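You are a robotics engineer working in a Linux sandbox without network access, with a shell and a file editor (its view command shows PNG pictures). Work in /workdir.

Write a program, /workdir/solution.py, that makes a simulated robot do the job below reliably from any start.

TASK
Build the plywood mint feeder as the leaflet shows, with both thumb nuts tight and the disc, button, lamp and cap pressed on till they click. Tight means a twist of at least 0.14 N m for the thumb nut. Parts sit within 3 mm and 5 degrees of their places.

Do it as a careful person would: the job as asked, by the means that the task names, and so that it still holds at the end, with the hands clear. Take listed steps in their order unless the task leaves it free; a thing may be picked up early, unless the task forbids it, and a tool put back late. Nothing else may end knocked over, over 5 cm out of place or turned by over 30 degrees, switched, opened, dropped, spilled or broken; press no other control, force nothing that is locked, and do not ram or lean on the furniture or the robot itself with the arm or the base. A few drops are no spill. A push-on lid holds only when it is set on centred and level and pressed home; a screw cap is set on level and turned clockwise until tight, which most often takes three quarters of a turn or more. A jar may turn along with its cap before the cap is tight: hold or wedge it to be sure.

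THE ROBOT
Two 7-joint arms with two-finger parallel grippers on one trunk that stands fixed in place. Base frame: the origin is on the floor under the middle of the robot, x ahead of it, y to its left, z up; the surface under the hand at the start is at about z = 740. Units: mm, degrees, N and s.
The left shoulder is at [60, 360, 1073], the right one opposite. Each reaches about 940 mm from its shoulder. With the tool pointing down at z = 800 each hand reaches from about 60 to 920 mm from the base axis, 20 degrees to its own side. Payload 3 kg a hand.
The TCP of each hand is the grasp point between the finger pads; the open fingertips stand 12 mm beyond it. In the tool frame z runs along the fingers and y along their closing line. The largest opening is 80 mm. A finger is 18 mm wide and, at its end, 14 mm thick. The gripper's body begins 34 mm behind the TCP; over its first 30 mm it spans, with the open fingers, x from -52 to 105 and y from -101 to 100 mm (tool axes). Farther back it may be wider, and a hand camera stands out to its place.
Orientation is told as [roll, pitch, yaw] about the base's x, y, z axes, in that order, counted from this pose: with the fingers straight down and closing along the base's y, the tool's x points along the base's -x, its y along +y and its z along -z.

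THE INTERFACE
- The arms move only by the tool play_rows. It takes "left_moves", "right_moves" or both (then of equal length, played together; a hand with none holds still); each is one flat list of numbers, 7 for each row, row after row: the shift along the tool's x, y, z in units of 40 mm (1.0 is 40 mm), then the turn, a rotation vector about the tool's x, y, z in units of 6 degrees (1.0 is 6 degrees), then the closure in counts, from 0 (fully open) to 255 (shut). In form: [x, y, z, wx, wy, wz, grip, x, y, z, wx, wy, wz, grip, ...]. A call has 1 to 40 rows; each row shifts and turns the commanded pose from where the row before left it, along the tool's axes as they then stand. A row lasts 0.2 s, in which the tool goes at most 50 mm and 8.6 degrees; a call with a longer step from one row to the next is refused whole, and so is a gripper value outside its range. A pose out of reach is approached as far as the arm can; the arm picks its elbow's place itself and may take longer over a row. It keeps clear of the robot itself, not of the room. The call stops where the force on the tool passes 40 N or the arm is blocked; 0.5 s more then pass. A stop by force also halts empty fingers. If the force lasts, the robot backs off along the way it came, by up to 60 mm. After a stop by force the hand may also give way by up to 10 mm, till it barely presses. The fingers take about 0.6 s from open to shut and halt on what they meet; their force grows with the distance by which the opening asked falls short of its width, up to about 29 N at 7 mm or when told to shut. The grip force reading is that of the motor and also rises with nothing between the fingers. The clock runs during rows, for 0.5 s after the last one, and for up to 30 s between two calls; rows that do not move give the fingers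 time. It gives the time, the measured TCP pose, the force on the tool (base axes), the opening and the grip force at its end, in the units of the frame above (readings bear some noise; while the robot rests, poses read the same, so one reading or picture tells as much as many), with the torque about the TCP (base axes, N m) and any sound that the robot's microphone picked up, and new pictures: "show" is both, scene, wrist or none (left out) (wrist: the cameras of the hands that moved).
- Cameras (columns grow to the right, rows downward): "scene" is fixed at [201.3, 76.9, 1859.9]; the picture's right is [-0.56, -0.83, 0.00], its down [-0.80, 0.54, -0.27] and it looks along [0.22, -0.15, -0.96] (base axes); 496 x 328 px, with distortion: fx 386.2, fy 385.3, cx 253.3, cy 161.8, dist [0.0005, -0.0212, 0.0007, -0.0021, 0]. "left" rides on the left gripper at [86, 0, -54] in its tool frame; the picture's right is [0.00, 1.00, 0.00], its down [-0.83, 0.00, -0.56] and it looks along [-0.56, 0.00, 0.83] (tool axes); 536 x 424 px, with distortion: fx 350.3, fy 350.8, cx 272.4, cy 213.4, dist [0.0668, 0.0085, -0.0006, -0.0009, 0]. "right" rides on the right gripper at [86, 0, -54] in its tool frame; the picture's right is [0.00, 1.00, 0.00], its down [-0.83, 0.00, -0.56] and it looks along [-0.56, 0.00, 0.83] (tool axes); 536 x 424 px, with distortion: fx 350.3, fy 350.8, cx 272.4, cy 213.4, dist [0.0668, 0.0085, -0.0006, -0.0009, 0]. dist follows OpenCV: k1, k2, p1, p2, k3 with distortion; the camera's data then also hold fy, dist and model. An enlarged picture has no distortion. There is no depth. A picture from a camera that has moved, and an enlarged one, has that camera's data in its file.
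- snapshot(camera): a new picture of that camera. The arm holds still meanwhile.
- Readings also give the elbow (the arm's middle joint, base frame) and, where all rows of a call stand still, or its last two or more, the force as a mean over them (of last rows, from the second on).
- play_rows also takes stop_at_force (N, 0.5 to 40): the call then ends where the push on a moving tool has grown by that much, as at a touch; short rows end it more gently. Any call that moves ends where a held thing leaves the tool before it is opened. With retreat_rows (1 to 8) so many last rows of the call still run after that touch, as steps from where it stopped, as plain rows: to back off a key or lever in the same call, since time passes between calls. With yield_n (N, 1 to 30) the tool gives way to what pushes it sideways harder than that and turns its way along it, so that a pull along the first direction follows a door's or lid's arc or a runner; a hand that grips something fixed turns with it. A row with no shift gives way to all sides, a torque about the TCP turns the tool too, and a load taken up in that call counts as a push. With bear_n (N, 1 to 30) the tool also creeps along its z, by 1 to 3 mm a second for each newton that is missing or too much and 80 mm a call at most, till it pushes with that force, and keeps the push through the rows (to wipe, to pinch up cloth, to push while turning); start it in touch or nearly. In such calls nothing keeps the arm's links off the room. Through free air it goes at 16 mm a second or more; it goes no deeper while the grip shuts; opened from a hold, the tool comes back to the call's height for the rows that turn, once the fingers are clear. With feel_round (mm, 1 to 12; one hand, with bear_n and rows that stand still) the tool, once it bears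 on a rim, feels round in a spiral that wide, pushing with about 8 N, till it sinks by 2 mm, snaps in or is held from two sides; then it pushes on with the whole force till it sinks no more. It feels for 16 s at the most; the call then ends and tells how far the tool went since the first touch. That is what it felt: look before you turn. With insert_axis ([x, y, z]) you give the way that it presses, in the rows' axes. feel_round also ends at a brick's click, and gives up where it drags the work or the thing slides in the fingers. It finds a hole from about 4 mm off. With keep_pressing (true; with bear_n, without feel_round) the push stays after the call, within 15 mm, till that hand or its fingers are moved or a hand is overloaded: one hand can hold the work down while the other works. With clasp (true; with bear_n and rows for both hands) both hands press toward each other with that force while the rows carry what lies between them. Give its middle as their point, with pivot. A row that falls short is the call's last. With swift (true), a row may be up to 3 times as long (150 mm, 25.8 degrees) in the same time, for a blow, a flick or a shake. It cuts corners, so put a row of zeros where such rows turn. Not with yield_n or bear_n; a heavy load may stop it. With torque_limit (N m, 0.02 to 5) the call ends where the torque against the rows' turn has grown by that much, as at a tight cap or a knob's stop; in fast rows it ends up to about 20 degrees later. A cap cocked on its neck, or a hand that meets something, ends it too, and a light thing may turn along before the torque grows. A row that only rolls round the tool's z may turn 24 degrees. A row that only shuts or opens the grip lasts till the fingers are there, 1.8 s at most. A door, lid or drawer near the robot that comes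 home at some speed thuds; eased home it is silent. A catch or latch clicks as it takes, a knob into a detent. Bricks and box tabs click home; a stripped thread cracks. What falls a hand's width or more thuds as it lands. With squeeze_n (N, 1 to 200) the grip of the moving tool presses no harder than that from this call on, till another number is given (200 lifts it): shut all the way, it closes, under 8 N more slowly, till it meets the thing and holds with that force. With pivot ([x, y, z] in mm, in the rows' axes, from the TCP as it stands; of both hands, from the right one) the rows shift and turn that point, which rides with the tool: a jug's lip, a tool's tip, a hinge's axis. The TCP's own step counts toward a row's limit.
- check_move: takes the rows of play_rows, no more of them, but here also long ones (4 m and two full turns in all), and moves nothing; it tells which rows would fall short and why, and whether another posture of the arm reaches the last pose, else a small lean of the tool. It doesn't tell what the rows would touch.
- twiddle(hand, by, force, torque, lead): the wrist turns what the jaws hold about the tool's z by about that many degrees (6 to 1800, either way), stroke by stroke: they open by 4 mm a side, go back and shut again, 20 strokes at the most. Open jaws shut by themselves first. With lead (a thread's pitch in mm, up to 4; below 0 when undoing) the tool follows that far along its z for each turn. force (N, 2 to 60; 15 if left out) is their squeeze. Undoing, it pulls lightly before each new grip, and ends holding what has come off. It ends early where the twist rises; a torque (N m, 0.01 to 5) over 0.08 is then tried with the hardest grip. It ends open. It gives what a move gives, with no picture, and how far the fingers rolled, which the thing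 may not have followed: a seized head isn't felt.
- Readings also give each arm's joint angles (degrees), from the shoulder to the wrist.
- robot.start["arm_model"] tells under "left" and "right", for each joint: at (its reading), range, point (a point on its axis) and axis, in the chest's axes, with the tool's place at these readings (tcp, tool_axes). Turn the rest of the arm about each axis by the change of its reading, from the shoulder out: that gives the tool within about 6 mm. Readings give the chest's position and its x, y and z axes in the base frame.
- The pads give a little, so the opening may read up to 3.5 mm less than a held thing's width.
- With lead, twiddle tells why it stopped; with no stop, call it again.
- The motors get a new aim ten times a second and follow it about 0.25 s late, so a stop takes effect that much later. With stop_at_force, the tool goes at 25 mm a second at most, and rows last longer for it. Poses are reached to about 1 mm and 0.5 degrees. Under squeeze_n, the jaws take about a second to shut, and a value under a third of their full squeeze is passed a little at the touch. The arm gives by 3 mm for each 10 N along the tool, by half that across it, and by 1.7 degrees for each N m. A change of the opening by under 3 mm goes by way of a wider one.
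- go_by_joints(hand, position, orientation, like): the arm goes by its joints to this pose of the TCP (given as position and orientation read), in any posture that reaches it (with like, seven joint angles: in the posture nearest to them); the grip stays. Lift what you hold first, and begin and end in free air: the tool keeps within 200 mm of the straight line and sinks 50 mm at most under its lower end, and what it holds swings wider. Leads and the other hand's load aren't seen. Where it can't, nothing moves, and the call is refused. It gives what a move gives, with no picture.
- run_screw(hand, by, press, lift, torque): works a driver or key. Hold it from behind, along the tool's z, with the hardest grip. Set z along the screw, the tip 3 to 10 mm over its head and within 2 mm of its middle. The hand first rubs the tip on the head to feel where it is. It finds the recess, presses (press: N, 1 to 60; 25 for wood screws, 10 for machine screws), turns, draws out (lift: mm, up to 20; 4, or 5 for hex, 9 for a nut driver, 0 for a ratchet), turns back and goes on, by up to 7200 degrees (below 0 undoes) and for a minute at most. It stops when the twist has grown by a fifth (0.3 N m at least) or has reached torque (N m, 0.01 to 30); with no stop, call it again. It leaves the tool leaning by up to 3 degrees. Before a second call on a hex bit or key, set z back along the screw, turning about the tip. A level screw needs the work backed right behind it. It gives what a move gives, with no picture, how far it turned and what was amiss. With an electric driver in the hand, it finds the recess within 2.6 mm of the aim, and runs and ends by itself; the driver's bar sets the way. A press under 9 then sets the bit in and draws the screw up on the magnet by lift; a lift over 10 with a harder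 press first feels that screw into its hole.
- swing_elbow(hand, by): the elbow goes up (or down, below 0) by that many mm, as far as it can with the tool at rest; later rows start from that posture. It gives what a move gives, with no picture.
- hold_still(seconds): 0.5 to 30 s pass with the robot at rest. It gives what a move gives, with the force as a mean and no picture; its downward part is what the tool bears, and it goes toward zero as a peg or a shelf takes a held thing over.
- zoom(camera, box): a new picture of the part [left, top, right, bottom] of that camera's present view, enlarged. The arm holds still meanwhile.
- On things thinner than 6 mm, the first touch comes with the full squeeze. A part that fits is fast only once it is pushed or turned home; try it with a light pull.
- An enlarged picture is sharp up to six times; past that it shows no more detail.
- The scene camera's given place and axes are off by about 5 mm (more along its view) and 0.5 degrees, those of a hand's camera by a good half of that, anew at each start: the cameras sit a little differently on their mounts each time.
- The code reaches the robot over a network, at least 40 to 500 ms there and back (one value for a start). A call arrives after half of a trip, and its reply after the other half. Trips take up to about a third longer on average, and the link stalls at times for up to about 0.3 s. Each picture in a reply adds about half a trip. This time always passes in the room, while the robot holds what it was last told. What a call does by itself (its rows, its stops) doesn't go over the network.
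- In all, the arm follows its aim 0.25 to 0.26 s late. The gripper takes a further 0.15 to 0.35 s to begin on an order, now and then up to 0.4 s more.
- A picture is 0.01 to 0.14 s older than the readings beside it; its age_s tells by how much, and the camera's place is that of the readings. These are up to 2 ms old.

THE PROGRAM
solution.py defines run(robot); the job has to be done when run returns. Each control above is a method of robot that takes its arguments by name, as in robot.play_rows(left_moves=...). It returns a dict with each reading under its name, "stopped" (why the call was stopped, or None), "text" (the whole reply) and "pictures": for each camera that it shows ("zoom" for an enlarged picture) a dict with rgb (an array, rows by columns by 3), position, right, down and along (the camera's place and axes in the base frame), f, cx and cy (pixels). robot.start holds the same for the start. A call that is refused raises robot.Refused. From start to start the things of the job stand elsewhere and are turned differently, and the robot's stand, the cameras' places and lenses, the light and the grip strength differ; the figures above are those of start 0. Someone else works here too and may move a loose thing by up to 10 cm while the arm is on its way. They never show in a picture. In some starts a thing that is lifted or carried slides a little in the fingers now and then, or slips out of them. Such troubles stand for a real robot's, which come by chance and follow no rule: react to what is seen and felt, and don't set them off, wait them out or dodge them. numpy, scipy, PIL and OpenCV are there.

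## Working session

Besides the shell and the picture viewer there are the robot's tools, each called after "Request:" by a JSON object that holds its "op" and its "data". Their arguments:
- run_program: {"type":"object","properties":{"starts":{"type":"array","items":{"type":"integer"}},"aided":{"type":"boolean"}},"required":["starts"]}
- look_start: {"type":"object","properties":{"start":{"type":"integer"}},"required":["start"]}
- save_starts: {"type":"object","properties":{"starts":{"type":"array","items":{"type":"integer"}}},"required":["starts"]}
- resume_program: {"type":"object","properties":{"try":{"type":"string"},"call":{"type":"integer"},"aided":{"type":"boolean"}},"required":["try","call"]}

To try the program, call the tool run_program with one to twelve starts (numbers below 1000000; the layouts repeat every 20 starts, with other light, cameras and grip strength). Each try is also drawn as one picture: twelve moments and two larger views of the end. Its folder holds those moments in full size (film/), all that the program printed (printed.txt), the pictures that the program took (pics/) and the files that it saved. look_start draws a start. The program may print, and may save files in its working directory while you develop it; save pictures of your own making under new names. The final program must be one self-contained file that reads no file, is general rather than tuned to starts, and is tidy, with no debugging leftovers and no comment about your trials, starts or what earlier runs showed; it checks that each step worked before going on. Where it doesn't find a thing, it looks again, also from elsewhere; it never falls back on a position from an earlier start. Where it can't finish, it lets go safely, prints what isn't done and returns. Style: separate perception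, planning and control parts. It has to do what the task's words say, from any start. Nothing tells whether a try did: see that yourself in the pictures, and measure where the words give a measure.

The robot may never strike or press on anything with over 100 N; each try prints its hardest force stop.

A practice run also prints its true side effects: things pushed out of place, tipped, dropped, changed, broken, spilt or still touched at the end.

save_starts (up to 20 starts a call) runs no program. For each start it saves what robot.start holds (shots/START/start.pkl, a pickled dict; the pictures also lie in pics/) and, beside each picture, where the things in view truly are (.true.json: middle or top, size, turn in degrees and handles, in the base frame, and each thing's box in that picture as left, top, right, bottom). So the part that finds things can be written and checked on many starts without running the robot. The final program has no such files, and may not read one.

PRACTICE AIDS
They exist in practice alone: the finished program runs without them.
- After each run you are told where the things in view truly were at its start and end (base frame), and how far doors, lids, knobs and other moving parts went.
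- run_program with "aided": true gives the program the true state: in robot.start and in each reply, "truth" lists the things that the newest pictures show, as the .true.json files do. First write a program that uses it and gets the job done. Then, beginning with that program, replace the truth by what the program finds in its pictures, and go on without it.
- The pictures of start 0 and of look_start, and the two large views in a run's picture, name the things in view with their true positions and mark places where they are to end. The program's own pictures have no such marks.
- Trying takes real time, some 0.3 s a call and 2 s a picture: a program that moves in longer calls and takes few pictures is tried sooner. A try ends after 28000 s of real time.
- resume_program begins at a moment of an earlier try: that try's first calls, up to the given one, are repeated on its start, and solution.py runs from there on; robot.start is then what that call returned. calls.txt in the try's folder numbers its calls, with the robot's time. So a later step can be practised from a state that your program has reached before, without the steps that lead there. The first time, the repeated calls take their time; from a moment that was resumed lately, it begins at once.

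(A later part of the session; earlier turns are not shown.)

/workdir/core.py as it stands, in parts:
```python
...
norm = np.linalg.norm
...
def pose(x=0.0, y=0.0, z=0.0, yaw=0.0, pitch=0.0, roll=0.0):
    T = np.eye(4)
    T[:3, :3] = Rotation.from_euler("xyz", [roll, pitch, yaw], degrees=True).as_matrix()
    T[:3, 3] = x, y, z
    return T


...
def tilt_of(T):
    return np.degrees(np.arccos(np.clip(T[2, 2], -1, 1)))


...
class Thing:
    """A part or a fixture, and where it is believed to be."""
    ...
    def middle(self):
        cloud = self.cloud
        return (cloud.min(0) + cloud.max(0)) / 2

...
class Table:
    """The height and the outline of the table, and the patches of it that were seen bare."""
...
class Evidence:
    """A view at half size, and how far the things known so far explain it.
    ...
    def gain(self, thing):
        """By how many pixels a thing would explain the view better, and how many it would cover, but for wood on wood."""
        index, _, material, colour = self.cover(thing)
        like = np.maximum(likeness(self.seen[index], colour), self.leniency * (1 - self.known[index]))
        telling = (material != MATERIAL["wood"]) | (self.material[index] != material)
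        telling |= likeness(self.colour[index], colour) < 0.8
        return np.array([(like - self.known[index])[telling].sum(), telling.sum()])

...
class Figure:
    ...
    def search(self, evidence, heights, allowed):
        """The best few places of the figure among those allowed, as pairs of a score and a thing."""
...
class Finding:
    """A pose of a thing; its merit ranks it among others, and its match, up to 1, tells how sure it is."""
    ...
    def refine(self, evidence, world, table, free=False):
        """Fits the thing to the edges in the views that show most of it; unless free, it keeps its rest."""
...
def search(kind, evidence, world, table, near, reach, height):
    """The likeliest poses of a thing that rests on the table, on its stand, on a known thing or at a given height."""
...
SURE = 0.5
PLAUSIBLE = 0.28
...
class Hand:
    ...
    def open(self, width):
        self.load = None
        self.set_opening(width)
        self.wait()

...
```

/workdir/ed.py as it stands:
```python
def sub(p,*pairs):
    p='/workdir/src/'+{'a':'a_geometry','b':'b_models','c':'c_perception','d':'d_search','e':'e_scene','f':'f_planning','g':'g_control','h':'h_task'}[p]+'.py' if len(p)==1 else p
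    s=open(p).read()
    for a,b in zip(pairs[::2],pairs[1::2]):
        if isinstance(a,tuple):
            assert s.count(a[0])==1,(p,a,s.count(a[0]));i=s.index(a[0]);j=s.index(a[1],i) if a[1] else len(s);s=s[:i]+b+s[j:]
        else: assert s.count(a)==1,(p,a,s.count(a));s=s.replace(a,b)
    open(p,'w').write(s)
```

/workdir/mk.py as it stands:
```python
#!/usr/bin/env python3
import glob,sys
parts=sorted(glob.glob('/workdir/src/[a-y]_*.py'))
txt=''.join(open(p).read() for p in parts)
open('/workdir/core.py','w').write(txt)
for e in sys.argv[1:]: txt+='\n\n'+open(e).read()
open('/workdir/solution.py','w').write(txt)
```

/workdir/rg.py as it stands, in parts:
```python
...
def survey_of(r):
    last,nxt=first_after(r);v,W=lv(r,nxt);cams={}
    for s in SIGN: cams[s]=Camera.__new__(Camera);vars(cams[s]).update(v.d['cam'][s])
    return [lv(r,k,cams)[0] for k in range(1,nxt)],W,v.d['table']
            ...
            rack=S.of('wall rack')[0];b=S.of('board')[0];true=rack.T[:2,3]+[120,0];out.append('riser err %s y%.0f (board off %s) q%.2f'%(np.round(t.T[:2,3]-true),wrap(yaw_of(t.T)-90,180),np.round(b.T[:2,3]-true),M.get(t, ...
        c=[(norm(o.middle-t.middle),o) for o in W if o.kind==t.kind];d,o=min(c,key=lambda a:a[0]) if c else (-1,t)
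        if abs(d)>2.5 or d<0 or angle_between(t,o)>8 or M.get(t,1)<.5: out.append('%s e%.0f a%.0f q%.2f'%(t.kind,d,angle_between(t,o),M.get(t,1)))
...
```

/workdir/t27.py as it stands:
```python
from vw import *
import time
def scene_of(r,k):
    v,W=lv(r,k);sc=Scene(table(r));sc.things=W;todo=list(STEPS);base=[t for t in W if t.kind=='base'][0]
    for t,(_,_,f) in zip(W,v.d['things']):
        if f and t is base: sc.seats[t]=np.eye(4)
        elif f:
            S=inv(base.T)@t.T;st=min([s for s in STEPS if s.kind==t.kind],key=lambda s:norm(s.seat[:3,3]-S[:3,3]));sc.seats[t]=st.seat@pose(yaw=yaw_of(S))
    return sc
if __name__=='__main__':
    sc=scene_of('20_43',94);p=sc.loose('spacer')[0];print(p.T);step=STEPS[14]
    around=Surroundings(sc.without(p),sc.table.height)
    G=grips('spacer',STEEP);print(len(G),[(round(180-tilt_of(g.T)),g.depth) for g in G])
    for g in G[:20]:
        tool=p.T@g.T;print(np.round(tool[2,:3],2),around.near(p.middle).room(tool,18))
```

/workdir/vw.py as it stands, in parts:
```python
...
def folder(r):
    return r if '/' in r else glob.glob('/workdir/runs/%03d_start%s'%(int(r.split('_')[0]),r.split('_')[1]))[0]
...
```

```bash
cd /workdir; grep -E "find\((leaflet|button|nut|cap)" runs/021_start46/log.txt | head -14 | sed 's/\[[0-9]*\], \[[0-9]*\], Table//'| cut -c1-110; cat > t41.py <<'EOF'
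from rg import *
V,W,h=survey_of('21_46');tb=Table(V[:12],h)
for kind,near in (('button',(613,-168)),('nut',(486,-215)),('cap',(455,-280))):
    Wk=[t for t in W if t.kind!=kind or norm(t.middle[:2]-near)>30]
    E=[Evidence(v,Wk,tb) for v in V[:12]+V[12:20][1::4]]
    print(kind)
    for f in search(kind,E,Wk,tb,np.zeros(2),np.inf,None)[:4]:
        a='%s t%.0f s%.1f'%(f.thing.middle.round(),tilt_of(f.thing.T),f.merit);f.refine(E,Wk,tb);g,c=sum(e.gain(f.thing) for e in E)
        print('  ',a,'->',f.thing.middle.round(),'merit %.1f edges %.2f gain %.0f/%.0f'%(f.merit,f.edges,g,c))
    f=Finding(Thing(kind,pose(*near,h))).refine(E,Wk,tb);print('  true',f.thing.middle.round(),'edges %.2f'%f.edges,[tuple(e.gain(f.thing).round()) for e in E if e.gain(f.thing)[1]])
EOF
python3 t41.py | sed 's/np.float64//g'
```

```text
    = find(leaflet, ) -> Finding leaflet(689.2 61.3 740.4 y-6.6 t0.0) match 0.83 cpu3.5
    = find(leaflet, ) -> Finding leaflet(689.0 61.0 740.8 y-6.7 t0.0) match 0.83 cpu5.3
    = find(cap, ) -> Finding cap(458.3 -268.1 740.4 y149.1 t0.0) match 0.27 cpu3.4
    = find(cap, ) -> Finding cap(458.0 -268.1 740.4 y127.1 t0.0) match 0.21 cpu3.3
    = find(nut, ) -> Finding nut(484.4 -462.6 740.4 y153.8 t0.0) match 0.77 cpu5.0
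    = find(nut, ) -> Finding nut(486.6 -208.3 740.4 y-72.9 t0.0) match 0.43 cpu3.9
    = find(nut, ) -> Finding nut(486.6 -208.2 740.4 y-111.7 t0.0) match 0.51 cpu3.2
    = find(button, ) -> Finding button(612.9 -167.8 740.4 y-29.5 t0.0) match 0.22 cpu3.5
    = find(button, ) -> Finding button(612.9 -167.7 740.4 y-74.2 t0.0) match 0.24 cpu2.9
    = find(cap, ) -> Finding cap(458.0 -268.0 740.4 y45.9 t0.0) match 0.25 cpu4.9
    = find(cap, ) -> Finding cap(458.0 -268.1 740.4 y151.3 t0.0) match 0.18 cpu4.6
    = find(nut, ) -> Finding nut(484.5 -462.3 740.4 y140.3 t0.0) match 0.72 cpu5.7
    = find(nut, ) -> Finding nut(486.6 -208.2 740.4 y23.5 t0.0) match 0.26 cpu6.2
    = find(nut, ) -> Finding nut(486.6 -208.2 740.4 y-70.3 t0.0) match 0.18 cpu5.2
button
   [ 613. -168.  756.] t0 s4.2 -> [ 614. -168.  756.] merit 3.1 edges 0.73 gain 102/442
   [ 367. -214.  750.] t85 s2.4 -> [ 367. -214.  750.] merit 0.0 edges 0.00 gain 42/107
   [344.   6. 750.] t85 s1.7 -> [344.   4. 750.] merit 0.0 edges 0.05 gain 42/373
   [347.   8. 750.] t85 s1.0 -> [343.   7. 750.] merit 0.0 edges 0.12 gain 28/342
  true [ 614. -168.  756.] edges 0.72 [((52.0), (127.0)), ((9.0), (86.0)), ((24.0), (81.0)), ((18.0), (148.0))]
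nut
   [ 486. -208.  747.] t0 s5.3 -> [ 486. -208.  747.] merit 3.7 edges 0.72 gain 130/517
   [ 486. -209.  750.] t90 s3.4 -> [ 486. -209.  750.] merit 1.2 edges 0.48 gain 107/459
   [ 487. -207.  750.] t90 s3.1 -> [ 487. -208.  750.] merit 1.3 edges 0.50 gain 103/442
   [ 487. -209.  747.] t180 s1.0 -> [ 488. -208.  747.] merit 0.2 edges 0.44 gain 45/537
  true [ 486. -208.  747.] edges 0.68 [((1.0), (19.0)), ((11.0), (18.0)), ((20.0), (45.0)), ((38.0), (83.0)), ((13.0), (77.0)), ((6.0), (34.0)), ((-11.0), (92.0)), ((49.0), (148.0))]
cap
   [ 457. -269.  746.] t0 s3.9 -> [ 458. -268.  746.] merit 3.8 edges 0.94 gain 68/305
   [ 466. -267.  757.] t90 s1.7 -> [ 463. -267.  757.] merit 0.6 edges 0.50 gain 42/337
   [ 457. -270.  746.] t180 s1.3 -> [ 458. -268.  746.] merit 0.9 edges 0.78 gain 50/304
   [ 466. -267.  757.] t90 s1.3 -> [ 462. -268.  757.] merit 0.3 edges 0.45 gain 23/330
  true [ 458. -269.  746.] edges 0.95 [((33.0), (78.0)), ((20.0), (68.0)), ((5.0), (84.0)), ((11.0), (72.0))]
```

```bash
cd /workdir; cat > e1.py <<'EOF'
from ed import sub
sub('d','''min(self.edges, 2 * self.gain / covered)''','''self.edges * np.sqrt(np.clip(4 * self.gain / covered, 0, 1))''')
sub('e','''        sure = found.match > PLAUSIBLE and found.edges > SURE * (leniency > 0) or found.gain > 0 and found.edges > 0.8
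''','''        sure = found.match > (SURE if leniency else PLAUSIBLE)
''')
EOF
python3 e1.py; python3 mk.py dev.py; sed -i "s/        c=\[(norm(o.middle-t.middle),o) for o in W/        if 'rack' in t.kind or 'riser' in t.kind: continue\n&/" rg.py; (python3 rg.py 22_63 21_41 > p1.txt 2>&1 &); python3 rg.py 21_46 21_54 > p2.txt 2>&1; sleep 10; cat p1.txt p2.txt
```

```text
22_63 82s  [] riser err [1. 0.] y-0 (board off [16. 20.]) q0.81
21_41 71s - ['spacer'] riser err [-3.  4.] y-1 (board off [-3.  4.]) q0.00
21_46 80s  [] riser err [ 4. -5.] y8 (board off [ 4. -5.]) q0.00; cap e-1 a0 q0.68; nut e255 a0 q0.61; button e-1 a0 q0.65
21_54 66s + ['cap'] riser err [-0. -0.] y0 (board off [-0. -0.]) q0.00
```

Request:
{"op": "run_program", "data": {"starts": [46,49,54,55,57,59,42,56], "aided": true}}

```text
start 46: the program ran to its end; ended at 1181 s after 477 calls; force stops 0; side effects: none; picture: runs/024_start46/film.png
truly, at the start (base frame, mm): feeder base middle [462.0, -38.0, 751.0], turned -79.0 degrees; side wall middle [370.0, 175.0, 790.0], turned -90.0 degrees; cross brace middle [338.0, 305.0, 758.0], turned -90.0 degrees; side wall middle [370.0, 125.0, 790.0], turned -90.0 degrees; cross brace middle [382.0, 305.0, 758.0], turned -90.0 degrees; servo plate middle [460.0, 305.0, 759.0], turned -90.0 degrees; controller board middle [494.0, 145.0, 756.0], turned -82.0 degrees; block battery middle [659.0, 314.0, 749.0], turned -93.0 degrees; catch dish middle [611.0, 52.0, 750.0], turned -167.0 degrees; hopper bridge middle [332.0, -40.0, 759.0], turned 0.0 degrees; feeder deck middle [385.0, -290.0, 785.0], turned -90.0 degrees; servo middle [712.0, -233.0, 766.0], turned -130.0 degrees; spacer middle [408.0, -444.0, 752.0], turned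 -21.0 degrees; spacer middle [650.0, -294.0, 752.0], turned -144.0 degrees; hopper tube middle [535.0, 277.0, 782.0], turned 170.0 degrees; start button middle [613.0, -168.0, 756.0], turned 171.0 degrees
truly, at the end (base frame, mm): feeder base middle [462.0, -37.0, 751.0], turned -78.0 degrees; side wall middle [452.0, 12.0, 791.0], turned -78.0 degrees; hopper bridge middle [467.0, -63.0, 866.0], turned -78.0 degrees; feeder deck middle [462.0, -37.0, 855.0], turned -79.0 degrees; hopper tube middle [466.0, -64.0, 887.0], turned 103.0 degrees; start button middle [455.0, -113.0, 836.0], turned -6.0 degrees; pilot lamp middle [498.0, -104.0, 836.0], turned -153.0 degrees; thumb nut middle [523.0, -51.0, 876.0], turned -12.0 degrees; thumb nut middle [411.0, -74.0, 876.0], turned -23.0 degrees; pocket disc middle [460.0, -27.0, 848.0], turned -78.0 degrees; hopper cap middle [466.0, -64.0, 928.0], turned 91.0 degrees
The feeder is built.
calls 477 clock 1181 real 2911 cpu 190

start 49: the program ran to its end; ended at 269 s after 99 calls; force stops 0; side effects: none; picture: runs/024_start49/film.png
truly, at the start (base frame, mm): feeder base middle [529.0, 28.0, 751.0], turned -94.0 degrees; side wall middle [420.0, 225.0, 790.0], turned -90.0 degrees; cross brace middle [388.0, 355.0, 758.0], turned -90.0 degrees; side wall middle [420.0, 175.0, 790.0], turned -90.0 degrees; cross brace middle [432.0, 355.0, 758.0], turned -90.0 degrees; servo plate middle [510.0, 355.0, 759.0], turned -90.0 degrees; controller board middle [536.0, 196.0, 756.0], turned -87.0 degrees; block battery middle [710.0, 367.0, 749.0], turned -75.0 degrees; catch dish middle [673.0, 78.0, 750.0], turned -87.0 degrees; hopper bridge middle [382.0, 10.0, 759.0], turned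 0.0 degrees; feeder deck middle [435.0, -240.0, 785.0], turned -90.0 degrees; servo middle [553.0, -411.0, 750.0], turned 173.0 degrees; spacer middle [538.0, -157.0, 752.0], turned 45.0 degrees; spacer middle [425.0, -11.0, 752.0], turned 91.0 degrees; hopper tube middle [649.0, -87.0, 782.0], turned 15.0 degrees; start button middle [384.0, -100.0, 756.0], turned 31.0 degrees
truly, at the end (base frame, mm): feeder base middle [529.0, 28.0, 751.0], turned -94.0 degrees; side wall middle [420.0, 225.0, 790.0], turned -90.0 degrees; cross brace middle [388.0, 355.0, 758.0], turned -90.0 degrees; side wall middle [420.0, 175.0, 790.0], turned -90.0 degrees; cross brace middle [432.0, 355.0, 758.0], turned -90.0 degrees; servo plate middle [510.0, 355.0, 759.0], turned -90.0 degrees; controller board middle [536.0, 196.0, 756.0], turned -87.0 degrees; block battery middle [536.0, 105.0, 756.0], turned -94.0 degrees; catch dish middle [493.0, 40.0, 757.0], turned -168.0 degrees; hopper bridge middle [382.0, 10.0, 759.0], turned 0.0 degrees; feeder deck middle [435.0, -240.0, 785.0], turned -90.0 degrees; servo middle [553.0, -411.0, 750.0], turned 173.0 degrees; spacer middle [420.0, -432.0, 752.0], turned -146.0 degrees; spacer middle [425.0, -11.0, 752.0], turned 91.0 degrees; hopper tube middle [649.0, -87.0, 782.0], turned 15.0 degrees; start button middle [384.0, -100.0, 756.0], turned 31.0 degrees
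Taking up the battery again: the battery does not lie as it was first seen.
Taking up the battery again: the battery does not lie as it was first seen.
Stopped: no grip brings the board to its place.  Not done: board, wall, wall, brace, brace, plate, servo, deck, button, lamp, disc, spacer, spacer, bridge, nut, nut, tube, cap.
calls 99 clock 269 real 840 cpu 137

start 54: the program ran to its end; ended at 1258 s after 462 calls; force stops 0; side effects: none; picture: runs/024_start54/film.png
truly, at the start (base frame, mm): feeder base middle [654.0, 56.0, 751.0], turned -148.0 degrees; side wall middle [520.0, 275.0, 790.0], turned -90.0 degrees; cross brace middle [488.0, 405.0, 758.0], turned -90.0 degrees; side wall middle [520.0, 225.0, 790.0], turned -90.0 degrees; cross brace middle [532.0, 405.0, 758.0], turned -90.0 degrees; servo plate middle [610.0, 405.0, 759.0], turned -90.0 degrees; controller board middle [640.0, 251.0, 756.0], turned -90.0 degrees; block battery middle [673.0, 493.0, 749.0], turned 118.0 degrees; catch dish middle [834.0, 383.0, 750.0], turned -143.0 degrees; hopper bridge middle [482.0, 60.0, 759.0], turned 0.0 degrees; feeder deck middle [535.0, -190.0, 785.0], turned -90.0 degrees; servo middle [541.0, -332.0, 766.0], turned -176.0 degrees; spacer middle [498.0, -41.0, 752.0], turned 129.0 degrees; spacer middle [590.0, -310.0, 752.0], turned 88.0 degrees; hopper tube middle [680.0, 352.0, 782.0], turned -176.0 degrees; start button middle [651.0, -390.0, 756.0], turned -135.0 degrees
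truly, at the end (base frame, mm): feeder base middle [654.0, 56.0, 751.0], turned -148.0 degrees; side wall middle [611.0, 30.0, 791.0], turned -148.0 degrees; side wall middle [696.0, 83.0, 791.0], turned -148.0 degrees; hopper bridge middle [632.0, 42.0, 866.0], turned 32.0 degrees; feeder deck middle [654.0, 56.0, 855.0], turned -148.0 degrees; hopper tube middle [632.0, 42.0, 887.0], turned -48.0 degrees; start button middle [580.0, 36.0, 836.0], turned -120.0 degrees; pilot lamp middle [604.0, -1.0, 836.0], turned -114.0 degrees; thumb nut middle [662.0, -6.0, 876.0], turned 22.0 degrees; thumb nut middle [601.0, 91.0, 876.0], turned 98.0 degrees; pocket disc middle [662.0, 61.0, 848.0], turned -149.0 degrees; hopper cap middle [632.0, 42.0, 928.0], turned 3.0 degrees
The feeder is built.
calls 462 clock 1258 real 2899 cpu 208

start 55: the program ran to its end; ended at 1252 s after 462 calls; force stops 0; side effects: none; picture: runs/024_start55/film.png
truly, at the start (base frame, mm): feeder base middle [475.0, 64.0, 751.0], turned -91.0 degrees; side wall middle [370.0, 275.0, 790.0], turned -90.0 degrees; cross brace middle [338.0, 405.0, 758.0], turned -90.0 degrees; side wall middle [370.0, 225.0, 790.0], turned -90.0 degrees; cross brace middle [382.0, 405.0, 758.0], turned -90.0 degrees; servo plate middle [460.0, 405.0, 759.0], turned -90.0 degrees; controller board middle [490.0, 251.0, 756.0], turned -90.0 degrees; block battery middle [592.0, 443.0, 749.0], turned -120.0 degrees; catch dish middle [564.0, 363.0, 750.0], turned -180.0 degrees; hopper bridge middle [332.0, 60.0, 759.0], turned 0.0 degrees; feeder deck middle [385.0, -190.0, 785.0], turned -90.0 degrees; servo middle [624.0, -58.0, 766.0], turned 91.0 degrees; spacer middle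 [291.0, -33.0, 752.0], turned -160.0 degrees; spacer middle [580.0, -37.0, 752.0], turned 102.0 degrees; hopper tube middle [349.0, -60.0, 782.0], turned 171.0 degrees; start button middle [533.0, -273.0, 761.0], turned -80.0 degrees
truly, at the end (base frame, mm): feeder base middle [475.0, 64.0, 751.0], turned -91.0 degrees; side wall middle [476.0, 114.0, 791.0], turned 88.0 degrees; cross brace middle [529.0, 63.0, 817.0], turned -92.0 degrees; hopper bridge middle [474.0, 38.0, 866.0], turned 88.0 degrees; feeder deck middle [475.0, 64.0, 855.0], turned -91.0 degrees; hopper tube middle [474.0, 38.0, 887.0], turned 29.0 degrees; start button middle [451.0, -9.0, 836.0], turned 9.0 degrees; pilot lamp middle [495.0, -10.0, 836.0], turned 134.0 degrees; thumb nut middle [417.0, 39.0, 876.0], turned -83.0 degrees; thumb nut middle [531.0, 36.0, 876.0], turned -148.0 degrees; pocket disc middle [474.0, 73.0, 848.0], turned -92.0 degrees; hopper cap middle [474.0, 38.0, 928.0], turned -122.0 degrees
The feeder is built.
calls 462 clock 1251 real 2978 cpu 189

start 57: the program ran to its end; ended at 328 s after 115 calls; force stops 0; side effects: none; picture: runs/024_start57/film.png
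truly, at the start (base frame, mm): feeder base middle [558.0, 123.0, 751.0], turned -84.0 degrees; side wall middle [470.0, 325.0, 790.0], turned -90.0 degrees; cross brace middle [438.0, 455.0, 758.0], turned -90.0 degrees; side wall middle [470.0, 275.0, 790.0], turned -90.0 degrees; cross brace middle [482.0, 455.0, 758.0], turned -90.0 degrees; servo plate middle [560.0, 455.0, 759.0], turned -90.0 degrees; controller board middle [768.0, 476.0, 746.0], turned 117.0 degrees; block battery middle [656.0, 444.0, 749.0], turned -92.0 degrees; catch dish middle [725.0, 181.0, 750.0], turned -92.0 degrees; hopper bridge middle [432.0, 110.0, 759.0], turned 0.0 degrees; feeder deck middle [485.0, -140.0, 785.0], turned -90.0 degrees; servo middle [635.0, -90.0, 769.0], turned -90.0 degrees; spacer middle [720.0, 2.0, 752.0], turned 140.0 degrees; spacer middle [747.0, -221.0, 752.0], turned -54.0 degrees; hopper tube middle [679.0, 93.0, 782.0], turned -81.0 degrees; start button middle [686.0, 43.0, 756.0], turned 81.0 degrees
truly, at the end (base frame, mm): feeder base middle [558.0, 123.0, 751.0], turned -84.0 degrees; side wall middle [470.0, 325.0, 790.0], turned -90.0 degrees; cross brace middle [438.0, 455.0, 758.0], turned -90.0 degrees; side wall middle [470.0, 275.0, 790.0], turned -90.0 degrees; cross brace middle [482.0, 455.0, 758.0], turned -90.0 degrees; servo plate middle [560.0, 455.0, 759.0], turned -90.0 degrees; controller board middle [769.0, 476.0, 746.0], turned 117.0 degrees; block battery middle [550.0, 201.0, 756.0], turned -84.0 degrees; catch dish middle [521.0, 129.0, 757.0], turned -89.0 degrees; hopper bridge middle [432.0, 110.0, 759.0], turned 0.0 degrees; feeder deck middle [485.0, -140.0, 785.0], turned -90.0 degrees; servo middle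 [635.0, -90.0, 769.0], turned -90.0 degrees; spacer middle [720.0, 2.0, 752.0], turned 140.0 degrees; spacer middle [747.0, -221.0, 752.0], turned -54.0 degrees; hopper tube middle [679.0, 93.0, 782.0], turned -81.0 degrees; start button middle [686.0, 43.0, 756.0], turned 81.0 degrees
Taking up the board again: the fingers do not get to the board.
Taking up the board again: the fingers do not get to the board.
Taking up the board again: the fingers do not get to the board.
Taking up the board again: the fingers do not get to the board.
Taking up the board again: the fingers do not get to the board.
Taking up the board again: the fingers do not get to the board.
Stopped: the board could not be fitted.  Not done: board, wall, wall, brace, brace, plate, servo, deck, button, lamp, disc, spacer, spacer, bridge, nut, nut, tube, cap.
calls 115 clock 328 real 859 cpu 126

start 59: the program ran to its end; ended at 1035 s after 430 calls; force stops 0; side effects: none; picture: runs/024_start59/film.png
truly, at the start (base frame, mm): feeder base middle [531.0, 20.0, 751.0], turned -94.0 degrees; side wall middle [420.0, 225.0, 790.0], turned -90.0 degrees; cross brace middle [388.0, 355.0, 758.0], turned -90.0 degrees; side wall middle [420.0, 175.0, 790.0], turned -90.0 degrees; cross brace middle [432.0, 355.0, 758.0], turned -90.0 degrees; servo plate middle [510.0, 355.0, 759.0], turned -90.0 degrees; controller board middle [540.0, 201.0, 756.0], turned -90.0 degrees; block battery middle [672.0, 416.0, 749.0], turned -125.0 degrees; catch dish middle [667.0, 107.0, 750.0], turned -89.0 degrees; hopper bridge middle [382.0, 10.0, 759.0], turned 0.0 degrees; feeder deck middle [435.0, -240.0, 785.0], turned -90.0 degrees; servo middle [733.0, -262.0, 766.0],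 turned 154.0 degrees; spacer middle [663.0, -182.0, 752.0], turned 64.0 degrees; spacer middle [490.0, -118.0, 752.0], turned -173.0 degrees; hopper tube middle [597.0, -133.0, 782.0], turned 140.0 degrees; start button middle [675.0, -135.0, 756.0], turned -94.0 degrees
truly, at the end (base frame, mm): feeder base middle [531.0, 21.0, 751.0], turned -94.0 degrees; side wall middle [528.0, -29.0, 791.0], turned 86.0 degrees; side wall middle [535.0, 71.0, 791.0], turned -94.0 degrees; catch dish middle [496.0, 33.0, 757.0], turned -137.0 degrees; feeder deck middle [532.0, 21.0, 855.0], turned -94.0 degrees; spacer middle [474.0, -2.0, 850.0], turned 61.0 degrees; spacer middle [587.0, -9.0, 850.0], turned -97.0 degrees; hopper tube middle [531.0, -5.0, 887.0], turned 133.0 degrees; start button middle [505.0, -51.0, 836.0], turned 104.0 degrees; pilot lamp middle [549.0, -53.0, 836.0], turned 149.0 degrees; thumb nut middle [587.0, -9.0, 876.0], turned -57.0 degrees; pocket disc middle [532.0, 30.0, 848.0], turned -94.0 degrees; hopper cap middle [531.0, -5.0, 928.0], turned -102.0 degrees
The feeder is built.
calls 430 clock 1035 real 2737 cpu 176

start 42: the program ran to its end; ended at 1104 s after 491 calls; force stops 0; side effects: none; picture: runs/024_start42/film.png
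truly, at the start (base frame, mm): feeder base middle [631.0, -45.0, 751.0], turned -91.0 degrees; side wall middle [520.0, 175.0, 790.0], turned -90.0 degrees; side wall middle [520.0, 125.0, 790.0], turned -90.0 degrees; servo plate middle [610.0, 305.0, 759.0], turned -90.0 degrees; controller board middle [818.0, 275.0, 746.0], turned -138.0 degrees; block battery middle [685.0, 246.0, 749.0], turned -64.0 degrees; catch dish middle [774.0, -47.0, 750.0], turned -115.0 degrees; hopper bridge middle [482.0, -40.0, 759.0], turned 0.0 degrees; feeder deck middle [535.0, -290.0, 785.0], turned -90.0 degrees; servo middle [653.0, -521.0, 766.0], turned -5.0 degrees; spacer middle [631.0, -462.0, 752.0], turned 94.0 degrees; spacer middle [763.0, -474.0, 752.0], turned 122.0 degrees; hopper tube middle [841.0, -260.0, 782.0], turned 178.0 degrees; start button middle [801.0, -321.0, 756.0], turned -179.0 degrees; pilot lamp middle [804.0, -374.0, 756.0], turned 150.0 degrees; thumb nut middle [553.0, -421.0, 747.0], turned 1.0 degrees
truly, at the end (base frame, mm): feeder base middle [629.0, -44.0, 751.0], turned -92.0 degrees; side wall middle [631.0, 7.0, 791.0], turned -92.0 degrees; side wall middle [627.0, -93.0, 791.0], turned -92.0 degrees; hopper bridge middle [628.0, -70.0, 866.0], turned 88.0 degrees; feeder deck middle [629.0, -43.0, 855.0], turned -92.0 degrees; hopper tube middle [628.0, -69.0, 887.0], turned 142.0 degrees; start button middle [604.0, -116.0, 836.0], turned 137.0 degrees; pilot lamp middle [648.0, -117.0, 836.0], turned 96.0 degrees; thumb nut middle [571.0, -67.0, 876.0], turned 98.0 degrees; thumb nut middle [685.0, -71.0, 876.0], turned 0.0 degrees; pocket disc middle [630.0, -33.0, 848.0], turned -91.0 degrees; hopper cap middle [628.0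, -69.0, 928.0], turned -127.0 degrees
The feeder is built.
calls 491 clock 1104 real 2842 cpu 175

start 56: the program ran to its end; ended at 1167 s after 450 calls; force stops 0; side effects: none; picture: runs/024_start56/film.png
truly, at the start (base frame, mm): feeder base middle [506.0, -103.0, 751.0], turned 84.0 degrees; side wall middle [420.0, 125.0, 790.0], turned -90.0 degrees; cross brace middle [388.0, 255.0, 758.0], turned -90.0 degrees; side wall middle [420.0, 75.0, 790.0], turned -90.0 degrees; cross brace middle [432.0, 255.0, 758.0], turned -90.0 degrees; servo plate middle [510.0, 255.0, 759.0], turned -90.0 degrees; controller board middle [667.0, 229.0, 746.0], turned 122.0 degrees; block battery middle [546.0, 374.0, 749.0], turned 95.0 degrees; catch dish middle [672.0, -37.0, 750.0], turned 66.0 degrees; hopper bridge middle [382.0, -90.0, 759.0], turned 0.0 degrees; feeder deck middle [435.0, -340.0, 785.0], turned -90.0 degrees; servo middle [380.0, -203.0, 766.0], turned 104.0 degrees; spacer middle [679.0, -257.0, 752.0], turned 135.0 degrees; spacer middle [656.0, -367.0, 752.0], turned -91.0 degrees; hopper tube middle [665.0, -130.0, 782.0], turned -132.0 degrees; start button middle [682.0, -219.0, 756.0], turned 55.0 degrees
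truly, at the end (base frame, mm): feeder base middle [506.0, -103.0, 751.0], turned 84.0 degrees; side wall middle [500.0, -153.0, 791.0], turned -96.0 degrees; cross brace middle [560.0, -109.0, 817.0], turned -97.0 degrees; side wall middle [512.0, -53.0, 791.0], turned 84.0 degrees; cross brace middle [453.0, -97.0, 817.0], turned -97.0 degrees; servo plate middle [506.0, -103.0, 817.0], turned -97.0 degrees; controller board middle [472.0, -100.0, 763.0], turned 83.0 degrees; block battery middle [497.0, -181.0, 756.0], turned 83.0 degrees; catch dish middle [540.0, -117.0, 757.0], turned -7.0 degrees; hopper bridge middle [509.0, -76.0, 866.0], turned 84.0 degrees; feeder deck middle [506.0, -103.0, 855.0], turned 83.0 degrees; servo middle [506.0, -103.0, 819.0], turned 84.0 degrees; spacer middle [566.0, -83.0, 850.0], turned 136.0 degrees; hopper tube middle [509.0, -76.0, 887.0], turned 75.0 degrees; start button middle [536.0, -33.0, 836.0], turned 106.0 degrees; pilot lamp middle [492.0, -28.0, 836.0], turned 139.0 degrees
Taking up the brace again: the brace has left the left hand.
The feeder is built.
calls 450 clock 1167 real 2905 cpu 191
```

```bash
cd /workdir; cp -r src bak/src_024; cat > lq.py <<'EOF'
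import sys,re
from vw import folder
L=open(folder(sys.argv[1])+'/log.txt').read();i=L.index(sys.argv[2]) if sys.argv[2] else 0;n=int(sys.argv[4]) if len(sys.argv)>4 else 20
for l in L[i:].split('\n'):
    if re.search(sys.argv[3],l) and not re.match(r' *! (take|seat|set_down|relocate|carry_out|hand_over|make_way) ',l):
        l=re.sub(r'\[\d+\], \[\d+\], Table| M\[[^]]*\]| cpu[\d.]+| j7 -?\d+|\'|stop_at_','',l.strip());l=re.sub(r'= (sight\w*|locate)\((\w+)\([^)]*\)',r'\1 \2',l);print(re.sub(' +',' ',l)[:170]);n-=1
        if not n: break
EOF
python3 lq.py 24_49 '> carry_out(step:battery' 'sight\(|take\(|reloc|block|relay|find\(' 14; grep -E "^ +(board|battery|wall rack|wall|disc|dish)" runs/024_start49/log.txt | head -9 | cut -c1-100; echo; python3 lq.py 24_57 '> carry_out(step:board' 'sight\(|take\(|grasp|force|reloc|block' 24
```

```text
> take(way[battery left w26 gap38 room8.0 c2.3 lean0 (534.7 105.2 745.2 y-94.3 t0.0)])
= find(battery, , [710.82 367.28 747.43], 110) -> Finding battery(770.6 326.1 738.6 y-77.9 t0.0) match 0.45
sight battery, view27, 110) -> True (770.6 326.1 738.6 y-77.9 t0.0) belief-truth [-3.23 2.39 -1.57] yaw -0.9
> take(way[battery left w26 gap38 room8.0 c6.7 lean15 (534.7 105.2 745.2 y-94.3 t0.0)])
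= find(battery, , [770.77 326.39 747.43], 110) -> Finding battery(782.9 318.2 738.6 y-75.7 t0.0) match 0.50
sight battery, view28, 110) -> True (782.9 318.2 738.6 y-75.7 t0.0) belief-truth [ 1.1 1.56 -1.57] yaw -0.7
> take(way[battery left w48 gap60 room8.0 c9.1 lean15 (534.7 105.2 745.2 y-94.3 t0.0)])
sight battery, view29, 110) -> True (783.2 317.1 738.6 y-75.0 t0.0) belief-truth [ 1.4 0.5 -1.57] yaw 0.0
= blockers(Scene, board(536.9 195.2 748.6 y-87.2 t0.0), step:board) -> [] 
= relocations(Scene, board(536.9 195.2 748.6 y-87.2 t0.0), step:board, [29]) -> [] 
      wall(419.9 225.7 741.6 y90.1 t0.0) belief-truth [-0.07  0.71 -1.37] yaw 0.1
      wall(419.9 175.7 741.6 y-90.1 t0.0) belief-truth [-0.05  0.66 -1.37] yaw -0.1
      wall rack(419.7 200.9 738.6 y-90.0 t0.0) 
      disc(632.5 213.3 738.6 y-90.2 t0.0) 
      board(536.9 195.2 748.6 y-87.2 t0.0) belief-truth [ 0.93 -0.3  -1.37] yaw -0.2
      board riser(536.9 195.2 738.6 y-87.2 t0.0) 
      dish(672.9 78.4 738.6 y-167.5 t0.0) belief-truth [-0.12  0.35 -1.32] yaw -80.5
      battery(710.6 366.9 738.6 y-74.5 t0.0) belief-truth [ 0.82  0.28 -1.57] yaw 0.5

> take(way[board left w16 gap28 room8.0 c5.1 lean0 (592.7 126.5 755.0 y-84.1 t0.0)])
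sight board, view30, 110) -> True (768.3 476.3 738.0 y117.4 t0.0) belief-truth [ 0.26 0.25 -1.96] yaw 0.4
> grasp(board(768.3 476.3 738.0 y117.4 t0.0), Grip)
#70 228s L4 [780.2 451.3 765.7] F[-0.4 0.3 0.8] w28.0 {force: 4}
#71 231s L7 [781.2 451.7 758.5] F[-0.5 -0.3 1.1] w28.0 {force: 5} TOUCH
! grasp Obstruction the fingers do not get to the board
> take(way[board left w16 gap28 room8.0 c5.1 lean0 (592.7 126.5 755.0 y-84.1 t0.0)])
sight board, view31, 110) -> True (768.8 477.0 738.0 y117.4 t0.0) belief-truth [ 0.83 0.99 -1.96] yaw 0.4
> grasp(board(768.8 477.0 738.0 y117.4 t0.0), Grip)
#77 244s L4 [781.5 451.8 766.4] F[-0.5 0.8 0.2] w28.0 {force: 4}
#78 247s L7 [782.2 451.7 758.3] F[ 1.1 -0.2 0. ] w28.0 {force: 5} TOUCH
! grasp Obstruction the fingers do not get to the board
> take(way[board left w16 gap28 room8.0 c5.1 lean0 (592.7 126.5 755.0 y-84.1 t0.0)])
sight board, view32, 110) -> True (767.9 476.1 738.0 y117.4 t0.0) belief-truth [-0.06 0.13 -1.96] yaw 0.4
> grasp(board(767.9 476.1 738.0 y117.4 t0.0), Grip)
#84 261s L4 [780.2 450.3 766.6] F[ 0.7 -1.5 0.9] w28.0 {force: 4}
#85 263s L7 [780.4 450.3 758.2] F[-1.4 -1. 4.1] w28.0 {force: 5}
#86 265s L3 [780.4 450.2 758.2] F[0.3 0.4 0.2] w28.0 {force: 5} TOUCH
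! grasp Obstruction the fingers do not get to the board
> take(way[board left w16 gap28 room8.0 c5.1 lean0 (592.7 126.5 755.0 y-84.1 t0.0)])
sight board, view33, 110) -> True (768.8 477.1 738.0 y117.5 t0.0) belief-truth [ 0.75 1.1 -1.96] yaw 0.5
> grasp(board(768.8 477.1 738.0 y117.5 t0.0), Grip)
#92 279s L4 [781.3 451.4 766.8] F[-0.1 0. 0.2] w28.0 {force: 4}
#93 281s L7 [781.9 452.6 758.4] F[ 0.4 -0.6 0.1] w27.9 {force: 5} TOUCH
```

```bash
cd /workdir; sed -n '/^def calibrate/,$p' src/c_perception.py; sed -n '/^class Camera/,/^class View/p' src/c_perception.py; for s in 46 49 54 55 57 59 42 56; do grep -m1 "= calibrate" runs/024_start$s/log.txt | cut -c28-160; grep -E "^ +base" runs/024_start$s/log.txt | sed -n 2p; done
```

```text
def calibrate(sightings, world):
    """Finds the cameras' errors together with the poses of level things that they saw from several sides."""
    cameras = list({view.camera: 0 for _, view in sightings})
    things = list({thing: 0 for thing, _ in sightings})
    poses = [thing.T for thing in things]
    x = np.r_[np.ravel([camera.error for camera in cameras]), np.zeros(4 * len(things))]
    prior = np.r_[np.tile([4, 4, 8, 0.4, 0.4, 0.4], len(cameras)), np.tile([20, 20, 10, 20], len(things))]

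    def misfit(v):
        for k, camera in enumerate(cameras):
            camera.error = v[6 * k:6 * k + 6]
        for thing, T, (dx, dy, dz, turn) in zip(things, poses, v[6 * len(cameras):].reshape(-1, 4)):
            thing.T = shifted(T, (dx, dy, dz)) @ pose(yaw=turn)
        return np.concatenate([((e.offsets(thing.T) - seen) * e.weight * clear)[clear > 0]
                               for thing, e, seen, clear in matches] + [v / prior])

    for alone in (True, False):
        matches = []
        for thing, view in sightings:
            copy, others = Thing(thing.kind, thing.T), [other for other in world if other is not thing]
            if not alone or fit(copy, [view], others, (3, 3, 4, 0.3, 0.3, 1)) > 0.4:
                e = Edges(view, copy, others, 0.6)
                matches.append((thing, e, *e.nearest(np.zeros(len(e.points)), np.maximum(0.4 * e.scale, 1.5))))
        x = least_squares(misfit, x, loss="soft_l1", f_scale=0.3, x_scale=prior).x
    return np.median(abs(misfit(x)))
class Camera:
    """A hand camera: its mount as told, and what calibration adds to it."""

    def __init__(self, start, side):
        self.lens = start["pictures"][side]
        tool = tool_pose(start, side)
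        seen = inv(tool) @ picture_pose(self.lens)
        self.mount = frame(MOUNT, seen[:3, :3])
        self.offset = tool[:3, :3] @ (seen[:3, 3] - self.mount[:3, 3])
        self.error = np.zeros(6)
        self.gain = np.ones(3)


class View:
 0.23 [array([-2.5 ,  0.55,  0.47,  0.03,  0.31,  0.24]), array([-0.09, -1.18,  0.18, -0.24,  0.08, -0.24])] cpu5.1
      base(462.1 -37.4 740.3 y-78.6 t0.0) belief-truth [0.14 0.6  0.35] yaw 0.4
 0.30 [array([-0.14,  0.61,  0.72, -0.29, -0.07,  0.07]), array([-0.38,  0.67,  2.02,  0.04,  0.27,  0.66])] cpu5.7
      base(529.6 28.0 738.6 y-94.3 t0.0) belief-truth [ 0.61  0.05 -1.37] yaw -0.3
 0.21 [array([ 0.66, -1.14,  3.9 , -0.  ,  0.06, -0.19]), array([-1.45,  0.24,  3.07,  0.21,  0.35,  0.12])] cpu6.5
      base(654.1 56.7 741.1 y-147.7 t0.0) belief-truth [0.06 0.7  1.06] yaw 0.3
 0.20 [array([ 0.9 ,  0.32, -0.49,  0.13,  0.01,  0.02]), array([-0.39, -0.48,  2.85, -0.03,  0.04, -0.23])] cpu6.5
      base(475.0 64.3 740.5 y-91.3 t0.0) belief-truth [-0.05  0.31  0.48] yaw -0.3
 0.20 [array([ 2.28, -2.89,  0.95, -0.22,  0.01, -0.02]), array([ 0.7 ,  0.57,  5.04, -0.24,  0.03, -0.35])] cpu5.0
      base(558.8 122.7 738.0 y-84.1 t0.0) belief-truth [ 0.85 -0.32 -1.96] yaw -0.1
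 0.24 [array([-2.66, -0.59, -0.87,  0.25,  0.03,  0.1 ]), array([ 1.34,  0.86, -4.35,  0.27,  0.19, -0.01])] cpu6.0
      base(531.7 20.3 740.1 y-93.7 t0.0) belief-truth [0.66 0.3  0.14] yaw 0.3
 0.24 [array([-0.72,  1.03,  3.87, -0.19, -0.05, -0.44]), array([ 0.59,  0.85,  1.18, -0.16, -0.04,  0.01])] cpu7.0
      base(631.7 -44.8 739.9 y-90.7 t0.0) belief-truth [ 0.67  0.23 -0.05] yaw 0.3
 0.21 [array([ 1.65,  3.8 ,  3.38, -0.  ,  0.36,  0.06]), array([-2.35, -0.15, -2.03, -0.05,  0.09,  0.22])] cpu5.4
      base(506.2 -103.2 740.6 y83.6 t0.0) belief-truth [ 0.18 -0.19  0.59] yaw -0.4
```

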